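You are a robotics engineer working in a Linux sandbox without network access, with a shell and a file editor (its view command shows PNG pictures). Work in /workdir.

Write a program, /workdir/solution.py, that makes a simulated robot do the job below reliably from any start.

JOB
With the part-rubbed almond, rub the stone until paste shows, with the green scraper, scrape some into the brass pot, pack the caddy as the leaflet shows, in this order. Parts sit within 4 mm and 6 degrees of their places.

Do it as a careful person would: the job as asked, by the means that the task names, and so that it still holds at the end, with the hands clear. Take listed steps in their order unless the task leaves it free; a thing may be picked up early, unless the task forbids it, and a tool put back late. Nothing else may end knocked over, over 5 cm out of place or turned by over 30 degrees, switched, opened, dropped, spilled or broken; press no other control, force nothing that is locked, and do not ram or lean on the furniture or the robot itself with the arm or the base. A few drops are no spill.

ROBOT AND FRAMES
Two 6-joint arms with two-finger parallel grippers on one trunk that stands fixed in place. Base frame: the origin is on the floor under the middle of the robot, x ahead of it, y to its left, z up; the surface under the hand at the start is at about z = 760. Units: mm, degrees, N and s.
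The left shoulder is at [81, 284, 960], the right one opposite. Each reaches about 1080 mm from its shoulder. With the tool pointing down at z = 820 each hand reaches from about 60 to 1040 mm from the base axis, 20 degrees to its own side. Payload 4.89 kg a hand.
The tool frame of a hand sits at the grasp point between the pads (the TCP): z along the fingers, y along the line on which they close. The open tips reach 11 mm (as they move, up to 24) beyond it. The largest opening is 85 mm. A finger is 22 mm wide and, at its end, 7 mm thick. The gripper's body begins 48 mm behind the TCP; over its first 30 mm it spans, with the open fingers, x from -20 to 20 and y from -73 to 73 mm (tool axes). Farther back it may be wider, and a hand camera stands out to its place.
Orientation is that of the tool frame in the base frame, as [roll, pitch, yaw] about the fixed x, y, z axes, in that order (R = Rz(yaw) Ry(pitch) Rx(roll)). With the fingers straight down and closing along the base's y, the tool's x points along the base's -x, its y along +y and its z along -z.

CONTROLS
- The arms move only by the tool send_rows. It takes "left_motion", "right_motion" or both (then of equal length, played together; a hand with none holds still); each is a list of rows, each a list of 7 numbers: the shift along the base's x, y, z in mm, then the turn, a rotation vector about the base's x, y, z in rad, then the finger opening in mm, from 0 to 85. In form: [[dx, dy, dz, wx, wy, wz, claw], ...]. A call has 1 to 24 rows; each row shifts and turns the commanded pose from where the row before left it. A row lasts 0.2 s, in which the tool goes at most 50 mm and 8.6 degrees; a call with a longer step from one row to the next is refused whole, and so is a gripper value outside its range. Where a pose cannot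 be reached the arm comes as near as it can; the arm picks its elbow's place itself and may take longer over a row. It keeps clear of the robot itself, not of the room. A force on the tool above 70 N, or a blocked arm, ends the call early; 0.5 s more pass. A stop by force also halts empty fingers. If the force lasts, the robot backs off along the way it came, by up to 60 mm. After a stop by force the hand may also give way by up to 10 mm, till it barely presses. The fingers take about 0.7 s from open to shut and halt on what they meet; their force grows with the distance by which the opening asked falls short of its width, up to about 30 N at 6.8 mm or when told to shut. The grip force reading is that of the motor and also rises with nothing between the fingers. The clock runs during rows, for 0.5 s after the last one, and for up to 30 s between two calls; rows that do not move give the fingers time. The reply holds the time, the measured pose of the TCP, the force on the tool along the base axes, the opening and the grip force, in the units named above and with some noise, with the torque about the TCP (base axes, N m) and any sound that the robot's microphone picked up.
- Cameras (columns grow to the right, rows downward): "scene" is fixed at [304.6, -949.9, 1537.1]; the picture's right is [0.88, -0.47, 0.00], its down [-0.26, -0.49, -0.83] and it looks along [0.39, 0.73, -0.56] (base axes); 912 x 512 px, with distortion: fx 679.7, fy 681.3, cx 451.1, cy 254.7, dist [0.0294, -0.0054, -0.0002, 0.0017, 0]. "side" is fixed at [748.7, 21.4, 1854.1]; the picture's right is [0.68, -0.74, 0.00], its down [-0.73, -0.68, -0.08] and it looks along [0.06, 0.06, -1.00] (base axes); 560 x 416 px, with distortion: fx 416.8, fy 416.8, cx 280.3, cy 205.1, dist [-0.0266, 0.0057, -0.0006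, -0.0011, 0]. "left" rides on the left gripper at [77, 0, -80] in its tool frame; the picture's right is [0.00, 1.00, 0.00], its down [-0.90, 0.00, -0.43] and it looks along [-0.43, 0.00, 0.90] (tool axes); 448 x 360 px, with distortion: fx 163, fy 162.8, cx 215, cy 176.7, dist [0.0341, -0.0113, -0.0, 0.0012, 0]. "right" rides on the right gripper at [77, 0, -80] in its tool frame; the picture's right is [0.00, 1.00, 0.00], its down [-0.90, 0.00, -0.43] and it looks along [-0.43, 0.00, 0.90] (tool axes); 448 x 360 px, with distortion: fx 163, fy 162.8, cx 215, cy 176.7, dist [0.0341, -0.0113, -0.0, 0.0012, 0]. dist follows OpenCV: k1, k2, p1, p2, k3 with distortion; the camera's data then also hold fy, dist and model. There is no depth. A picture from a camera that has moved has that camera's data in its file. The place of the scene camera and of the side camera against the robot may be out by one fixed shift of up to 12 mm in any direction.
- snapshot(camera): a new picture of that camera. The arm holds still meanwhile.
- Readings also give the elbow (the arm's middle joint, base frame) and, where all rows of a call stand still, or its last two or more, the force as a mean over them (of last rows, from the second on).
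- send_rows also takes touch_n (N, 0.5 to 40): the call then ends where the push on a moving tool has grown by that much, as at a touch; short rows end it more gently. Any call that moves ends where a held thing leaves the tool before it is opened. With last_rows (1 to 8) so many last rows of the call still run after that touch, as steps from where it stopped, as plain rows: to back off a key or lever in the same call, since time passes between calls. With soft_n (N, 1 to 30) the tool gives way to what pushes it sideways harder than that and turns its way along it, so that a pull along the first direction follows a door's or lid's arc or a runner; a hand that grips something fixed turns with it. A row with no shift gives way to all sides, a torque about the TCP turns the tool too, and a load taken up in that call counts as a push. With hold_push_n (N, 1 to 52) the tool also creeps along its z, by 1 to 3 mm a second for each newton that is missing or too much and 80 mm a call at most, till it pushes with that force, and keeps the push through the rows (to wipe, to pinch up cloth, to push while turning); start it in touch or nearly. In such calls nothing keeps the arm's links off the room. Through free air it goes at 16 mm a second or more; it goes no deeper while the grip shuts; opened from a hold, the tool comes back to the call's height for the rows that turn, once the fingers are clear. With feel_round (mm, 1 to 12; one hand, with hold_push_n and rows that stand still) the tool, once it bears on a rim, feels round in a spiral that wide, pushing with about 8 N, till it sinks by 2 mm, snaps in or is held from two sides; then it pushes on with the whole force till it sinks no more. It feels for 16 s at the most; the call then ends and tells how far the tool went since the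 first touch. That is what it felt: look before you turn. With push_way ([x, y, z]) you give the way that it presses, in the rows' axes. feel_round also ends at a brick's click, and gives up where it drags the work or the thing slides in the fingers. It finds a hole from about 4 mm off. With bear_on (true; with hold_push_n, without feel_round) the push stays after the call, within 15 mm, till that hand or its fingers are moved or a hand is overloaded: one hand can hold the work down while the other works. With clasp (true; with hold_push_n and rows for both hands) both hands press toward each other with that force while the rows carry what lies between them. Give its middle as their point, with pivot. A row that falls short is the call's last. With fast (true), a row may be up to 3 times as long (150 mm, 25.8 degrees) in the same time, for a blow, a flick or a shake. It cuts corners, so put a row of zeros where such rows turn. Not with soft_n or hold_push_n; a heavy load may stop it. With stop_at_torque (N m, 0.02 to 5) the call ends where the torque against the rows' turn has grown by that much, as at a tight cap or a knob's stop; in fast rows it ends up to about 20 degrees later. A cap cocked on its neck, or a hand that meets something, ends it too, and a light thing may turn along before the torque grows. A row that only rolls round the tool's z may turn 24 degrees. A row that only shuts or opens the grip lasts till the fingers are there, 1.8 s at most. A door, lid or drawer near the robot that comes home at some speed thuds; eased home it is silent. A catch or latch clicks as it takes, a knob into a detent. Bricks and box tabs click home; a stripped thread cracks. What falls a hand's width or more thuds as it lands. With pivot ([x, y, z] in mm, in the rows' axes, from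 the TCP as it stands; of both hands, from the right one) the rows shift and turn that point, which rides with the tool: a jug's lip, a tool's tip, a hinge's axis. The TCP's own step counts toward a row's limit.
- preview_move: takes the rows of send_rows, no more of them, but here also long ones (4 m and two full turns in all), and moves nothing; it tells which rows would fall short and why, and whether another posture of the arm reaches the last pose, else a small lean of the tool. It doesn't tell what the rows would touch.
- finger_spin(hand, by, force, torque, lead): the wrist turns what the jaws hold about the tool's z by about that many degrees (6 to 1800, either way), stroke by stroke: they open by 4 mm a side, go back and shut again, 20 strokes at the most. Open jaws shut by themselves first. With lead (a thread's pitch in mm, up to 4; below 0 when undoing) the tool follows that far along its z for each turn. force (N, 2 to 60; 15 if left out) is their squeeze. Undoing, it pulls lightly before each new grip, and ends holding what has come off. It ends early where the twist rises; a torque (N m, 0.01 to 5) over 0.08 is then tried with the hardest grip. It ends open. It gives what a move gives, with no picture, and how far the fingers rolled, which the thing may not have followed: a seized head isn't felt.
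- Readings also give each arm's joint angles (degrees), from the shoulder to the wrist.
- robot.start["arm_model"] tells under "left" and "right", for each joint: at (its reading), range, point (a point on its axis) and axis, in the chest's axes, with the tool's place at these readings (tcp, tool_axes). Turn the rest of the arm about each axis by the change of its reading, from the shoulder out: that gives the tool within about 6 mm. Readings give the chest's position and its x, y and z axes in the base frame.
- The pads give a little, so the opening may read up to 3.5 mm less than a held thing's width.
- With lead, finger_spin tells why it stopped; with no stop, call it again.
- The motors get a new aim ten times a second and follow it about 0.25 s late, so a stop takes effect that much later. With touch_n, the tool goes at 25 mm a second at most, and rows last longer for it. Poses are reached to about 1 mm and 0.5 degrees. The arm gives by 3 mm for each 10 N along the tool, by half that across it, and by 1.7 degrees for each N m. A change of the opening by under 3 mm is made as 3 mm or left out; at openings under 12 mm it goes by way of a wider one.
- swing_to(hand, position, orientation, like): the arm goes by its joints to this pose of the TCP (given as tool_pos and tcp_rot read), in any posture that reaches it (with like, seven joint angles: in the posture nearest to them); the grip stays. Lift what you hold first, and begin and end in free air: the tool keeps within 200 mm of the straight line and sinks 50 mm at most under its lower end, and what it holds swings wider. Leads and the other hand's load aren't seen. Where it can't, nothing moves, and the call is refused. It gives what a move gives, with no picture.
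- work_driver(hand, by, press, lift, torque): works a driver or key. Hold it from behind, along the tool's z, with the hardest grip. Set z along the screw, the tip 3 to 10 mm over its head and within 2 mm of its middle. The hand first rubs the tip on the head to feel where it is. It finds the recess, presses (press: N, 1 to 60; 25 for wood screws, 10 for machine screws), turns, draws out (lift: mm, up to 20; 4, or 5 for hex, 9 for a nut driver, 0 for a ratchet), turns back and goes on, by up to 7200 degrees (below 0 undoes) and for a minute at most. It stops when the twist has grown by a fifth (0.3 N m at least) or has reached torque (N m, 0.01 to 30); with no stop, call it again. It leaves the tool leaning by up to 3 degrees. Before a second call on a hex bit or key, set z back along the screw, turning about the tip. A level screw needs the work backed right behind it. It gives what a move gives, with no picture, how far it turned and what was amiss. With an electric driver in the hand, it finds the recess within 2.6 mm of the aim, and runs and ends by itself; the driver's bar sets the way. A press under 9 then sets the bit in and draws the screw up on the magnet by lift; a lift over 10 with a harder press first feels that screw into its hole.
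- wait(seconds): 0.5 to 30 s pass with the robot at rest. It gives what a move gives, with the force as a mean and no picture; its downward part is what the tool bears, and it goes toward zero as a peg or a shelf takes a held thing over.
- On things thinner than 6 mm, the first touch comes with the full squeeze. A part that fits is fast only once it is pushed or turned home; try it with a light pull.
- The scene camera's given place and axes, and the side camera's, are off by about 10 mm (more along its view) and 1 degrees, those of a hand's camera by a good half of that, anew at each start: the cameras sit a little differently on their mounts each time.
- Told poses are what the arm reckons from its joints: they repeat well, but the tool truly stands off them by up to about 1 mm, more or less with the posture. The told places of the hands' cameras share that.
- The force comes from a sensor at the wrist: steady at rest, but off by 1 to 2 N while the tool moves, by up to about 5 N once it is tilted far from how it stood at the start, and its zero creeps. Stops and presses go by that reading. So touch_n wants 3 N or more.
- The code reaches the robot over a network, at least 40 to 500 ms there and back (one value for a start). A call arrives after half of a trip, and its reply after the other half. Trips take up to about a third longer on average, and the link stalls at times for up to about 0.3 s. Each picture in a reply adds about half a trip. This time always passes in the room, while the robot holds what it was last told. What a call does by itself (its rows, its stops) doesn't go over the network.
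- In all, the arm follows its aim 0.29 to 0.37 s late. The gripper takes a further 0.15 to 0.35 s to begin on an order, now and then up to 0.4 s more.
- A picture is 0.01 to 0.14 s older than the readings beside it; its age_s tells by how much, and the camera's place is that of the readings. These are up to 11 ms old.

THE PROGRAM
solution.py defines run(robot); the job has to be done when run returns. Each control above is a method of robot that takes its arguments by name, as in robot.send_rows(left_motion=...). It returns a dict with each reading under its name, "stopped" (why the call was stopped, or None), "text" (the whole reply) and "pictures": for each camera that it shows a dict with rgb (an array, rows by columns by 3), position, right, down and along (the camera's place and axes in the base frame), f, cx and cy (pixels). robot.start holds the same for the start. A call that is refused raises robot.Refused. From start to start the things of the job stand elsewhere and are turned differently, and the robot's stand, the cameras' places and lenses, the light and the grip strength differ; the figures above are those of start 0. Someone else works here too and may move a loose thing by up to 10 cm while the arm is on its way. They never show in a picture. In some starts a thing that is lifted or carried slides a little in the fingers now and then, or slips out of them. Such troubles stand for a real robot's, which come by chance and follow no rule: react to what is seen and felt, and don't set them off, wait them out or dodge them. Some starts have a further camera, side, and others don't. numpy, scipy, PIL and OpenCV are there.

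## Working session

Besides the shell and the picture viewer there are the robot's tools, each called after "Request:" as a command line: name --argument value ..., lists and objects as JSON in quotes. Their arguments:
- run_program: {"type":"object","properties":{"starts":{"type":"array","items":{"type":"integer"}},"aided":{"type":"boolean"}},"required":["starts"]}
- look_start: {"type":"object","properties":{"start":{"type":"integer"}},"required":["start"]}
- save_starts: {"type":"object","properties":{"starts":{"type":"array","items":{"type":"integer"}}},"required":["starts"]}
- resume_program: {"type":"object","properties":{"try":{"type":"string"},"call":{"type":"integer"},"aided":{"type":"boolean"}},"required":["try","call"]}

Start 0 reads:
clock: 0.0
left_tool_pos: [497.2, 350.2, 1038.0]
left_tcp_rot: [180.0, 0.0, 179.9]
left_wrist_force: [0.0, 0.0, 0.0]
left_torque: [0.0, 0.0, 0.0]
left_finger_gap: 85.1
left_gripper_force: 0.0
left_joint angles: [-8.5, -7.7, 0.0, 112.6, 105.0, 90.0, -8.6]
left_elbow: [5.0, 405.0, 1380.8]
right_tool_pos: [621.7, -144.8, 1085.3]
right_tcp_rot: [-180.0, 0.0, -180.0]
right_wrist_force: [0.0, 0.0, 0.0]
right_torque: [0.0, 0.0, 0.0]
right_finger_gap: 85.1
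right_gripper_force: 0.0
right_joint angles: [13.7, 16.6, 0.0, 79.3, 95.9, 90.0, 13.7]
right_elbow: [176.1, -384.0, 1366.9]
chest position: [-0.2, -0.0, 960.0]
chest axes: [[1.0, 0.0001, 0.0], [-0.0001, 1.0, 0.0], [0.0, 0.0, 1.0]]
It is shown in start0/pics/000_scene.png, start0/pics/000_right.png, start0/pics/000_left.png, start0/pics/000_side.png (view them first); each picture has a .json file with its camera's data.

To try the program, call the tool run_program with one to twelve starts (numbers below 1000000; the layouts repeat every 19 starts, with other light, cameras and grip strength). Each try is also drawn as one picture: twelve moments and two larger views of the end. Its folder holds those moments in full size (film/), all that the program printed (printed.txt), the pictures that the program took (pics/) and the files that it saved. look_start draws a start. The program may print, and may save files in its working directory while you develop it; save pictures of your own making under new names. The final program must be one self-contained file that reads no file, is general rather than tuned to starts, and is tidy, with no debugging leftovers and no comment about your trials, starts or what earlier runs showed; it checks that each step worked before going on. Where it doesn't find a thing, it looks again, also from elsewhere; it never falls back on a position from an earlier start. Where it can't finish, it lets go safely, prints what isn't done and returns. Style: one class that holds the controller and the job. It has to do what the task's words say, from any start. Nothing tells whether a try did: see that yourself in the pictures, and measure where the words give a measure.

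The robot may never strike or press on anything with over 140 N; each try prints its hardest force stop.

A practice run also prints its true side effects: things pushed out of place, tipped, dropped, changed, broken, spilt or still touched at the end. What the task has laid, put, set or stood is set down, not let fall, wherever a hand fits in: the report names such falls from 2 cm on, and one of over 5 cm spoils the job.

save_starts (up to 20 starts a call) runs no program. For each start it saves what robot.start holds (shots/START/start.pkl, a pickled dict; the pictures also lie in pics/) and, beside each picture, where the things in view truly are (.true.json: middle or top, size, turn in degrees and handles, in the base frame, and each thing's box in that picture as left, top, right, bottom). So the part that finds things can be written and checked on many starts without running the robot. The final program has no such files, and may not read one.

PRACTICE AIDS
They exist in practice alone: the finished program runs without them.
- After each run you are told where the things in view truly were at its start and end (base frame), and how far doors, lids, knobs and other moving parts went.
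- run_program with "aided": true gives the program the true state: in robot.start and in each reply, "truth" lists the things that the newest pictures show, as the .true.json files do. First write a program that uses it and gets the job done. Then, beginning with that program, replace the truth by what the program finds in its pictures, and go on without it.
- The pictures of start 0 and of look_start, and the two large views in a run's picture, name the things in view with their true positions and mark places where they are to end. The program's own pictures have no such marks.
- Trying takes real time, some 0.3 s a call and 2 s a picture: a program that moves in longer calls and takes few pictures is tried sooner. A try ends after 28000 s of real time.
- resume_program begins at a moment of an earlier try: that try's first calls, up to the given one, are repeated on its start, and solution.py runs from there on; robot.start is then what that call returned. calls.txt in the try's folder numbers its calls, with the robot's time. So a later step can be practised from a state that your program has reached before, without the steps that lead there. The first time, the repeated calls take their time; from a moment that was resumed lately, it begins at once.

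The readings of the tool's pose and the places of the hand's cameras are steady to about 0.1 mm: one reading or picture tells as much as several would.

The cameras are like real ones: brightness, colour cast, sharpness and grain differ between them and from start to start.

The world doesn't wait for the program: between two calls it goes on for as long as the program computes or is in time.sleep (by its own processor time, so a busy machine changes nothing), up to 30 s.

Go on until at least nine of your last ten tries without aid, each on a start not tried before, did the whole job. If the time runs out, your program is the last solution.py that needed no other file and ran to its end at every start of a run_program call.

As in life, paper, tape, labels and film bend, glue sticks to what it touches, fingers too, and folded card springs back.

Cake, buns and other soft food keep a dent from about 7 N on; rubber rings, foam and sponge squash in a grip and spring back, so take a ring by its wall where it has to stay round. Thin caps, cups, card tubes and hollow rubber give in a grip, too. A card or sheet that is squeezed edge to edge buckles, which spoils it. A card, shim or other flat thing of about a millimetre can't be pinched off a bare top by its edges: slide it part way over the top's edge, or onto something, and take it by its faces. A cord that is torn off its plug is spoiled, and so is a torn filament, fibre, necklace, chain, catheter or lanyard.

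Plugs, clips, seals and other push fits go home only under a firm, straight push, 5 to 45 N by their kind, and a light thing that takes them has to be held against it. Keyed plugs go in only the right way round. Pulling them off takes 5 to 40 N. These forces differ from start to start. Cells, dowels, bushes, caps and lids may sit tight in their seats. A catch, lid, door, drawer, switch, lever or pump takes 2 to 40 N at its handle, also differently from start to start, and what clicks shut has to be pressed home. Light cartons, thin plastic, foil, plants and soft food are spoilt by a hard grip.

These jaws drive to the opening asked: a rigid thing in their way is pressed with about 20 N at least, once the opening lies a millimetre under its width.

```bash
cd /workdir; ls -laR . | head -50; cat start0/pics/*.json; nproc; free -g
```

```text
.:
total 16
drwxr-xr-x  4 agent agent 4096 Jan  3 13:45 .
drwxr-xr-x 22 root  root  4096 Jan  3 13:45 ..
drwxr-xr-x  2 agent agent 4096 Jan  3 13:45 pics
drwxr-xr-x  3 agent agent 4096 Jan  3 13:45 start0

./pics:
total 8
drwxr-xr-x 2 agent agent 4096 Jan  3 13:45 .
drwxr-xr-x 4 agent agent 4096 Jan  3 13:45 ..

./start0:
total 12
drwxr-xr-x 3 agent agent 4096 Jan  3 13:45 .
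drwxr-xr-x 4 agent agent 4096 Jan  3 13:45 ..
drwxr-xr-x 2 agent agent 4096 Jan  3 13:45 pics

./start0/pics:
total 1456
drwxr-xr-x 2 agent agent   4096 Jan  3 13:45 .
drwxr-xr-x 3 agent agent   4096 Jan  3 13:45 ..
-rw-r--r-- 1 agent agent    267 Jan  1  1970 000_left.json
-rw-r--r-- 1 agent agent 258790 Jan  1  1970 000_left.png
-rw-r--r-- 1 agent agent    272 Jan  1  1970 000_right.json
-rw-r--r-- 1 agent agent 221897 Jan  1  1970 000_right.png
-rw-r--r-- 1 agent agent    276 Jan  1  1970 000_scene.json
-rw-r--r-- 1 agent agent 621454 Jan  1  1970 000_scene.png
-rw-r--r-- 1 agent agent    275 Jan  1  1970 000_side.json
-rw-r--r-- 1 agent agent 354992 Jan  1  1970 000_side.png
{"position": [421.1, 349.7, 1117.5], "right": [0.0017, 1.0, 0.0], "down": [0.9026, -0.0016, 0.4305], "along": [0.4305, -0.0007, -0.9026], "f": 163.0, "cx": 215.0, "cy": 176.7, "fy": 162.8, "dist": [0.0341, -0.0113, -0.0, 0.0012, 0], "model": "radial", "age_s": 0.021}{"position": [545.9, -144.5, 1165.6], "right": [-0.0001, 1.0, -0.0008], "down": [0.9027, 0.0004, 0.4302], "along": [0.4302, -0.0007, -0.9027], "f": 163.0, "cx": 215.0, "cy": 176.7, "fy": 162.8, "dist": [0.0341, -0.0113, -0.0, 0.0012, 0], "model": "radial", "age_s": 0.052}{"position": [304.6, -949.9, 1537.1], "right": [0.8834, -0.4686, 0.0], "down": [-0.2616, -0.4931, -0.8297], "along": [0.3888, 0.7329, -0.5582], "f": 679.7, "cx": 451.1, "cy": 254.7, "fy": 681.3, "dist": [0.0294, -0.0054, -0.0002, 0.0017, 0], "model": "radial", "age_s": 0.057}{"position": [748.7, 21.4, 1854.1], "right": [0.6778, -0.7352, 0.0], "down": [-0.7327, -0.6755, -0.0829], "along": [0.0609, 0.0562, -0.9966], "f": 416.8, "cx": 280.3, "cy": 205.1, "fy": 416.8, "dist": [-0.0266, 0.0057, -0.0006, -0.0011, 0], "model": "radial", "age_s": 0.113}2
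               total        used        free      shared  buff/cache   available
Mem:               3           0           3           0           0           3
Swap:              0           0           0
```

View /workdir/start0/pics/000_scene.png

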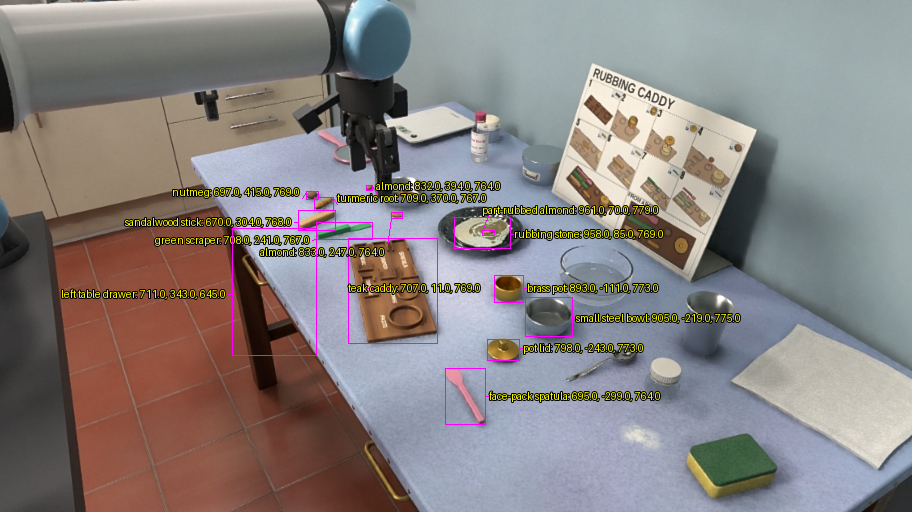

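View /workdir/start0/pics/000_right.png

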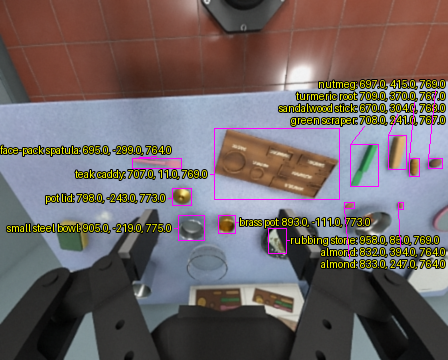

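View /workdir/start0/pics/000_left.png

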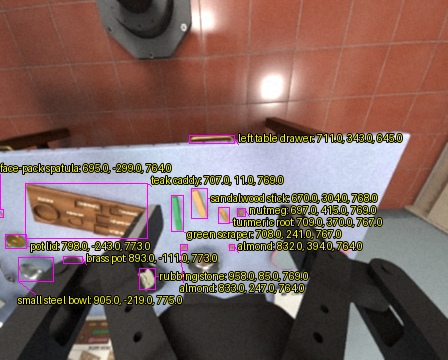

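View /workdir/start0/pics/000_side.png

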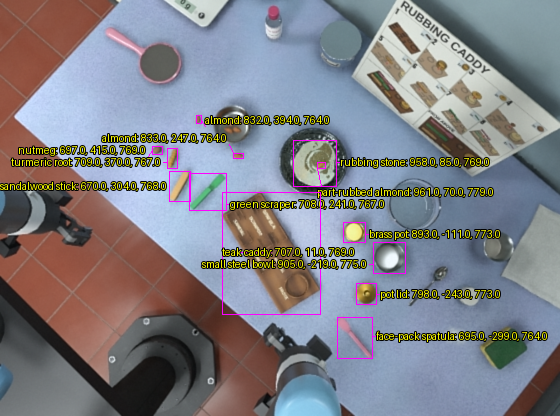

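Request:
save_starts --starts '[0,1,2,3,4,5,6,7,8,9,10,11,12,13,14,15,16,17,18]'

```text
shots/0: start.pkl, pics/000_scene.true.json, pics/000_right.true.json, pics/000_left.true.json, pics/000_side.true.json
shots/1: start.pkl, pics/000_scene.true.json, pics/000_right.true.json, pics/000_left.true.json, pics/000_side.true.json
shots/2: start.pkl, pics/000_scene.true.json, pics/000_right.true.json, pics/000_left.true.json, pics/000_side.true.json
shots/3: start.pkl, pics/000_scene.true.json, pics/000_right.true.json, pics/000_left.true.json, pics/000_side.true.json
shots/4: start.pkl, pics/000_scene.true.json, pics/000_right.true.json, pics/000_left.true.json, pics/000_side.true.json
shots/5: start.pkl, pics/000_scene.true.json, pics/000_right.true.json, pics/000_left.true.json, pics/000_side.true.json
shots/6: start.pkl, pics/000_scene.true.json, pics/000_right.true.json, pics/000_left.true.json, pics/000_side.true.json
shots/7: start.pkl, pics/000_scene.true.json, pics/000_right.true.json, pics/000_left.true.json, pics/000_side.true.json
shots/8: start.pkl, pics/000_scene.true.json, pics/000_right.true.json, pics/000_left.true.json, pics/000_side.true.json
shots/9: start.pkl, pics/000_scene.true.json, pics/000_right.true.json, pics/000_left.true.json, pics/000_side.true.json
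shots/10: start.pkl, pics/000_scene.true.json, pics/000_right.true.json, pics/000_left.true.json, pics/000_side.true.json
shots/11: start.pkl, pics/000_scene.true.json, pics/000_right.true.json, pics/000_left.true.json, pics/000_side.true.json
shots/12: start.pkl, pics/000_scene.true.json, pics/000_right.true.json, pics/000_left.true.json, pics/000_side.true.json
shots/13: start.pkl, pics/000_scene.true.json, pics/000_right.true.json, pics/000_left.true.json, pics/000_side.true.json
shots/14: start.pkl, pics/000_scene.true.json, pics/000_right.true.json, pics/000_left.true.json, pics/000_side.true.json
shots/15: start.pkl, pics/000_scene.true.json, pics/000_right.true.json, pics/000_left.true.json, pics/000_side.true.json
shots/16: start.pkl, pics/000_scene.true.json, pics/000_right.true.json, pics/000_left.true.json, pics/000_side.true.json
shots/17: start.pkl, pics/000_scene.true.json, pics/000_right.true.json, pics/000_left.true.json, pics/000_side.true.json
shots/18: start.pkl, pics/000_scene.true.json, pics/000_right.true.json, pics/000_left.true.json, pics/000_side.true.json
```

```bash
cd /workdir; ls shots/0 shots/0/pics; python3 -c "
import json
for c in ['scene','side']:
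    d=json.load(open(f'shots/0/pics/000_{c}.true.json'))
    print(type(d))
    for x in (d if isinstance(d,list) else d.items()): print(x)
import pickle
s=pickle.load(open('shots/0/start.pkl','rb'))
for k,v in s.items():
    if k!='pictures': print(k,':',v)
for k,v in s['pictures'].items(): print(k,{a:(b if a!='rgb' else b.shape) for a,b in v.items()})
"; python3 -c "import cv2,scipy,numpy,sys;print(cv2.__version__,scipy.__version__,numpy.__version__,sys.version)"; pip list 2>/dev/null
```

```text
shots/0:
pics
start.pkl

shots/0/pics:
000_left.json
000_left.png
000_left.true.json
000_right.json
000_right.png
000_right.true.json
000_scene.json
000_scene.png
000_scene.true.json
000_side.json
000_side.png
000_side.true.json
<class 'dict'>
('time_s', 0.0)
('things', [{'name': 'part-rubbed almond', 'centre': [961.0, 70.0, 779.0], 'size': [24.0, 12.0, 7.0], 'yaw': 171.0, 'tilt': 0, 'foot_top_z': [775.0, 783.0], 'box': [482, 230, 494, 235]}, {'name': 'rubbing stone', 'centre': [958.0, 85.0, 769.0], 'size': [111.0, 122.0, 13.0], 'yaw': -67.0, 'tilt': 0, 'foot_top_z': [763.0, 775.0], 'box': [454, 217, 510, 248]}, {'name': 'green scraper', 'centre': [708.0, 241.0, 767.0], 'size': [120.0, 20.0, 14.0], 'yaw': 0.0, 'tilt': 0, 'foot_top_z': [760.0, 774.0], 'box': [316, 222, 372, 239]}, {'name': 'brass pot', 'centre': [893.0, -111.0, 773.0], 'size': [52.0, 52.0, 26.0], 'yaw': -72.0, 'tilt': 0, 'foot_top_z': [760.0, 786.0], 'box': [494, 275, 523, 302]}, {'name': 'teak caddy', 'centre': [707.0, 11.0, 769.0], 'size': [300.0, 120.0, 19.0], 'yaw': -106.0, 'tilt': 0, 'foot_top_z': [760.0, 779.0], 'box': [348, 238, 437, 343]}, {'name': 'face-pack spatula', 'centre': [695.0, -299.0, 764.0], 'size': [126.0, 23.0, 8.0], 'yaw': 83.0, 'tilt': 0, 'foot_top_z': [760.0, 768.0], 'box': [445, 368, 485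, 424]}, {'name': 'sandalwood stick', 'centre': [670.0, 304.0, 768.0], 'size': [85.0, 19.0, 17.0], 'yaw': 15.0, 'tilt': 0, 'foot_top_z': [760.0, 777.0], 'box': [298, 210, 335, 230]}, {'name': 'turmeric root', 'centre': [709.0, 370.0, 767.0], 'size': [54.0, 15.0, 13.0], 'yaw': 26.0, 'tilt': 0, 'foot_top_z': [760.0, 773.0], 'box': [314, 197, 333, 210]}, {'name': 'nutmeg', 'centre': [697.0, 415.0, 769.0], 'size': [26.0, 20.0, 17.0], 'yaw': -7.0, 'tilt': 0, 'foot_top_z': [760.0, 777.0], 'box': [306, 191, 318, 199]}, {'name': 'pot lid', 'centre': [798.0, -243.0, 773.0], 'size': [53.0, 53.0, 26.0], 'yaw': -61.0, 'tilt': 0, 'foot_top_z': [760.0, 786.0], 'box': [487, 339, 519, 360]}, {'name': 'small steel bowl', 'centre': [905.0, -219.0, 775.0], 'size': [80.0, 80.0, 31.0], 'yaw': -87.0, 'tilt': 0, 'foot_top_z': [760.0, 791.0], 'box': [525, 297, 572, 336]}, {'name': 'almond', 'centre': [832.0, 394.0, 764.0], 'size': [25.0, 13.0, 8.0], 'yaw': 33.0, 'tilt': 15, 'foot_top_z': [758.0, 769.0], 'box': [366, 185, 372, 190]}, {'name': 'almond', 'centre': [833.0, 247.0, 764.0], 'size': [25.0, 14.0, 8.0], 'yaw': -47.0, 'tilt': 14, 'foot_top_z': [758.0, 770.0], 'box': [391, 212, 402, 218]}, {'name': 'left table drawer', 'centre': [711.0, 343.0, 645.0], 'handles': [[519.0, 334.0, 663.0]], 'moves': 'slides', 'axis': [-1.0, -0.05, 0.0], 'now': 0.0, 'shut_open': [0.0, 300.0], 'box': [232, 228, 316, 355]}])
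<class 'dict'>
('time_s', 0.0)
('things', [{'name': 'part-rubbed almond', 'centre': [961.0, 70.0, 779.0], 'size': [24.0, 12.0, 7.0], 'yaw': 171.0, 'tilt': 0, 'foot_top_z': [775.0, 783.0], 'box': [317, 162, 325, 168]}, {'name': 'rubbing stone', 'centre': [958.0, 85.0, 769.0], 'size': [111.0, 122.0, 13.0], 'yaw': -67.0, 'tilt': 0, 'foot_top_z': [763.0, 775.0], 'box': [293, 140, 336, 186]}, {'name': 'green scraper', 'centre': [708.0, 241.0, 767.0], 'size': [120.0, 20.0, 14.0], 'yaw': 0.0, 'tilt': 0, 'foot_top_z': [760.0, 774.0], 'box': [189, 173, 226, 210]}, {'name': 'brass pot', 'centre': [893.0, -111.0, 773.0], 'size': [52.0, 52.0, 26.0], 'yaw': -72.0, 'tilt': 0, 'foot_top_z': [760.0, 786.0], 'box': [343, 222, 365, 242]}, {'name': 'teak caddy', 'centre': [707.0, 11.0, 769.0], 'size': [300.0, 120.0, 19.0], 'yaw': -106.0, 'tilt': 0, 'foot_top_z': [760.0, 779.0], 'box': [222, 192, 320, 314]}, {'name': 'face-pack spatula', 'centre': [695.0, -299.0, 764.0], 'size': [126.0, 23.0, 8.0], 'yaw': 83.0, 'tilt': 0, 'foot_top_z': [760.0, 768.0], 'box': [337, 317, 372, 358]}, {'name': 'sandalwood stick', 'centre': [670.0, 304.0, 768.0], 'size': [85.0, 19.0, 17.0], 'yaw': 15.0, 'tilt': 0, 'foot_top_z': [760.0, 777.0], 'box': [169, 171, 190, 201]}, {'name': 'turmeric root', 'centre': [709.0, 370.0, 767.0], 'size': [54.0, 15.0, 13.0], 'yaw': 26.0, 'tilt': 0, 'foot_top_z': [760.0, 773.0], 'box': [167, 148, 177, 168]}, {'name': 'nutmeg', 'centre': [697.0, 415.0, 769.0], 'size': [26.0, 20.0, 17.0], 'yaw': -7.0, 'tilt': 0, 'foot_top_z': [760.0, 777.0], 'box': [152, 146, 162, 154]}, {'name': 'pot lid', 'centre': [798.0, -243.0, 773.0], 'size': [53.0, 53.0, 26.0], 'yaw': -61.0, 'tilt': 0, 'foot_top_z': [760.0, 786.0], 'box': [356, 283, 376, 304]}, {'name': 'small steel bowl', 'centre': [905.0,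 -219.0, 775.0], 'size': [80.0, 80.0, 31.0], 'yaw': -87.0, 'tilt': 0, 'foot_top_z': [760.0, 791.0], 'box': [373, 242, 405, 273]}, {'name': 'almond', 'centre': [832.0, 394.0, 764.0], 'size': [25.0, 13.0, 8.0], 'yaw': 33.0, 'tilt': 15, 'foot_top_z': [758.0, 769.0], 'box': [196, 115, 201, 123]}, {'name': 'almond', 'centre': [833.0, 247.0, 764.0], 'size': [25.0, 14.0, 8.0], 'yaw': -47.0, 'tilt': 14, 'foot_top_z': [758.0, 770.0], 'box': [233, 153, 243, 158]}, {'name': 'left table drawer', 'centre': [711.0, 343.0, 645.0], 'handles': [[519.0, 334.0, 663.0]], 'moves': 'slides', 'axis': [-1.0, -0.05, 0.0], 'now': 0.0, 'shut_open': [0.0, 300.0]}])
stopped : None
text : clock: 0.0
left_tool_pos: [497.2, 350.2, 1038.0]
left_tcp_rot: [180.0, 0.0, 179.9]
left_wrist_force: [0.0, 0.0, 0.0]
left_torque: [0.0, 0.0, 0.0]
left_finger_gap: 85.1
left_gripper_force: 0.0
left_joint angles: [-8.5, -7.7, 0.0, 112.6, 105.0, 90.0, -8.6]
left_elbow: [5.0, 405.0, 1380.8]
right_tool_pos: [621.7, -144.8, 1085.3]
right_tcp_rot: [-180.0, 0.0, -180.0]
right_wrist_force: [0.0, 0.0, 0.0]
right_torque: [0.0, 0.0, 0.0]
right_finger_gap: 85.1
right_gripper_force: 0.0
right_joint angles: [13.7, 16.6, 0.0, 79.3, 95.9, 90.0, 13.7]
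right_elbow: [176.1, -384.0, 1366.9]
chest position: [-0.2, -0.0, 960.0]
chest axes: [[1.0, 0.0001, 0.0], [-0.0001, 1.0, 0.0], [0.0, 0.0, 1.0]]
clock : 0.0
left_tool_pos : [497.2, 350.2, 1038.0]
left_tcp_rot : [180.0, 0.0, 179.9]
left_wrist_force : [0.0, 0.0, 0.0]
left_torque : [0.0, 0.0, 0.0]
left_finger_gap : 85.1
left_gripper_force : 0.0
left_joint angles : [-8.5, -7.7, 0.0, 112.6, 105.0, 90.0, -8.6]
left_elbow : [5.0, 405.0, 1380.8]
right_tool_pos : [621.7, -144.8, 1085.3]
right_tcp_rot : [-180.0, 0.0, -180.0]
right_wrist_force : [0.0, 0.0, 0.0]
right_torque : [0.0, 0.0, 0.0]
right_finger_gap : 85.1
right_gripper_force : 0.0
right_joint angles : [13.7, 16.6, 0.0, 79.3, 95.9, 90.0, 13.7]
right_elbow : [176.1, -384.0, 1366.9]
chest position : [-0.2, -0.0, 960.0]
chest axes : [[1.0, 0.0001, 0.0], [-0.0001, 1.0, 0.0], [0.0, 0.0, 1.0]]
arm_model : {'left': {'at': [-8.53, -7.67, 0.0, 112.62, 104.97, 90.02, -8.64], 'range': [[-170.0, 170.0], [-95.0, 112.0], [0.0, 0.0], [2.0, 164.0], [-66.0, 273.0], [-170.0, 170.0], [-175.0, 175.0]], 'point': [[60.0, 420.0, 0.0], [80.5, 283.5, 0.0], [80.5, 283.5, 0.0], [4.9, 404.7, 421.2], [379.5, 460.9, 320.1], [398.3, 335.3, 320.1], [497.2, 350.1, 220.1]], 'axis': [[0.0, 0.0, -1.0], [-0.1484, 0.9889, 0.0], [0.0, 0.0, 0.0], [-0.1484, 0.9889, 0.0], [0.1484, -0.9889, 0.0], [0.9889, 0.1484, 0.0003], [-0.0003, -0.0003, 1.0]], 'slides': [False, False, False, False, False, False, False], 'tcp': [497.3, 350.2, 78.0], 'tool_axes': [[-1.0, 0.0019, -0.0003], [0.0019, 1.0, 0.0003], [0.0003, 0.0003, -1.0]]}, 'right': {'at': [13.73, 16.56, 0.0, 79.31, 95.87, 90.03, 13.74], 'range': [[-170.0, 170.0], [-95.0, 112.0], [0.0, 0.0], [2.0, 164.0], [-66.0, 273.0], [-170.0, 170.0], [-175.0, 175.0]], 'point': [[60.0, -420.0, 0.0], [27.3, -285.9, 0.0], [27.3, -285.9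, 0.0], [176.0, -384.5, 407.4], [554.8, -291.9, 367.3], [524.7, -168.6, 367.3], [621.9, -144.9, 267.3]], 'axis': [[0.0, 0.0, 1.0], [-0.2373, 0.9714, 0.0], [0.0, 0.0, 0.0], [-0.2373, 0.9714, 0.0], [0.2373, -0.9714, 0.0], [-0.9714, -0.2373, 0.0], [0.0001, -0.0005, -1.0]], 'slides': [False, False, False, False, False, False, False], 'tcp': [621.9, -144.9, 125.2], 'tool_axes': [[-1.0, 0.0002, -0.0001], [0.0002, 1.0, -0.0005], [0.0001, -0.0005, -1.0]]}}
scene {'position': array([ 304.6, -949.9, 1537.1]), 'right': array([ 0.8834, -0.4686,  0.    ]), 'down': array([-0.2616, -0.4931, -0.8297]), 'along': array([ 0.3888,  0.7329, -0.5582]), 'f': 679.7, 'cx': 451.1, 'cy': 254.7, 'fy': 681.3, 'dist': array([ 0.0294, -0.0054, -0.0002,  0.0017,  0.    ]), 'model': 'radial', 'age_s': 0.057, 'rgb': (512, 912, 3)}
right {'position': array([ 545.9, -144.5, 1165.6]), 'right': array([-1.e-04,  1.e+00, -8.e-04]), 'down': array([9.027e-01, 4.000e-04, 4.302e-01]), 'along': array([ 4.302e-01, -7.000e-04, -9.027e-01]), 'f': 163.0, 'cx': 215.0, 'cy': 176.7, 'fy': 162.8, 'dist': array([ 0.0341, -0.0113, -0.    ,  0.0012,  0.    ]), 'model': 'radial', 'age_s': 0.052, 'rgb': (360, 448, 3)}
left {'position': array([ 421.1,  349.7, 1117.5]), 'right': array([0.0017, 1.    , 0.    ]), 'down': array([ 0.9026, -0.0016,  0.4305]), 'along': array([ 4.305e-01, -7.000e-04, -9.026e-01]), 'f': 163.0, 'cx': 215.0, 'cy': 176.7, 'fy': 162.8, 'dist': array([ 0.0341, -0.0113, -0.    ,  0.0012,  0.    ]), 'model': 'radial', 'age_s': 0.021, 'rgb': (360, 448, 3)}
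side {'position': array([ 748.7,   21.4, 1854.1]), 'right': array([ 0.6778, -0.7352,  0.    ]), 'down': array([-0.7327, -0.6755, -0.0829]), 'along': array([ 0.0609,  0.0562, -0.9966]), 'f': 416.8, 'cx': 280.3, 'cy': 205.1, 'fy': 416.8, 'dist': array([-0.0266,  0.0057, -0.0006, -0.0011,  0.    ]), 'model': 'radial', 'age_s': 0.113, 'rgb': (416, 560, 3)}
4.12.0 1.16.1 2.3.5 3.13.15 (main, Aug  5 2026, 12:25:43) [GCC 15.3.0]
```

```bash
cd /workdir; mkdir -p tmp; cat > tmp/mont.py <<'E'
import cv2,numpy as np,sys
def mont(files,cols,out,scale=1.0):
    ims=[cv2.imread(f) if isinstance(f,str) else f for f in files]
    ims=[cv2.resize(i,None,fx=scale,fy=scale,interpolation=cv2.INTER_CUBIC if scale>1 else cv2.INTER_AREA) for i in ims]
    h=max(i.shape[0] for i in ims); w=max(i.shape[1] for i in ims)
    rows=(len(ims)+cols-1)//cols
    M=np.zeros((h*rows,w*cols,3),np.uint8)
    for k,i in enumerate(ims):
        M[k//cols*h:k//cols*h+i.shape[0],k%cols*w:k%cols*w+i.shape[1]]=i
    cv2.imwrite(out,M)
if __name__=='__main__':
    mont(sys.argv[4:],int(sys.argv[2]),sys.argv[1],float(sys.argv[3]))
E
python3 tmp/mont.py tmp/a.png 2 1 shots/{1,2,3,4,5,6}/pics/000_scene.png
python3 tmp/mont.py tmp/b.png 2 1 shots/{7,8,9,10,11,12}/pics/000_scene.png
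python3 tmp/mont.py tmp/c.png 2 1 shots/{13,14,15,16,17,18}/pics/000_scene.png
python3 -c "
import cv2
i=cv2.imread('shots/0/pics/000_scene.png')
cv2.imwrite('tmp/l0.png',cv2.resize(i[55:290,540:770],None,fx=4.5,fy=4.5,interpolation=cv2.INTER_CUBIC))
"
```

```text
(no output)
```

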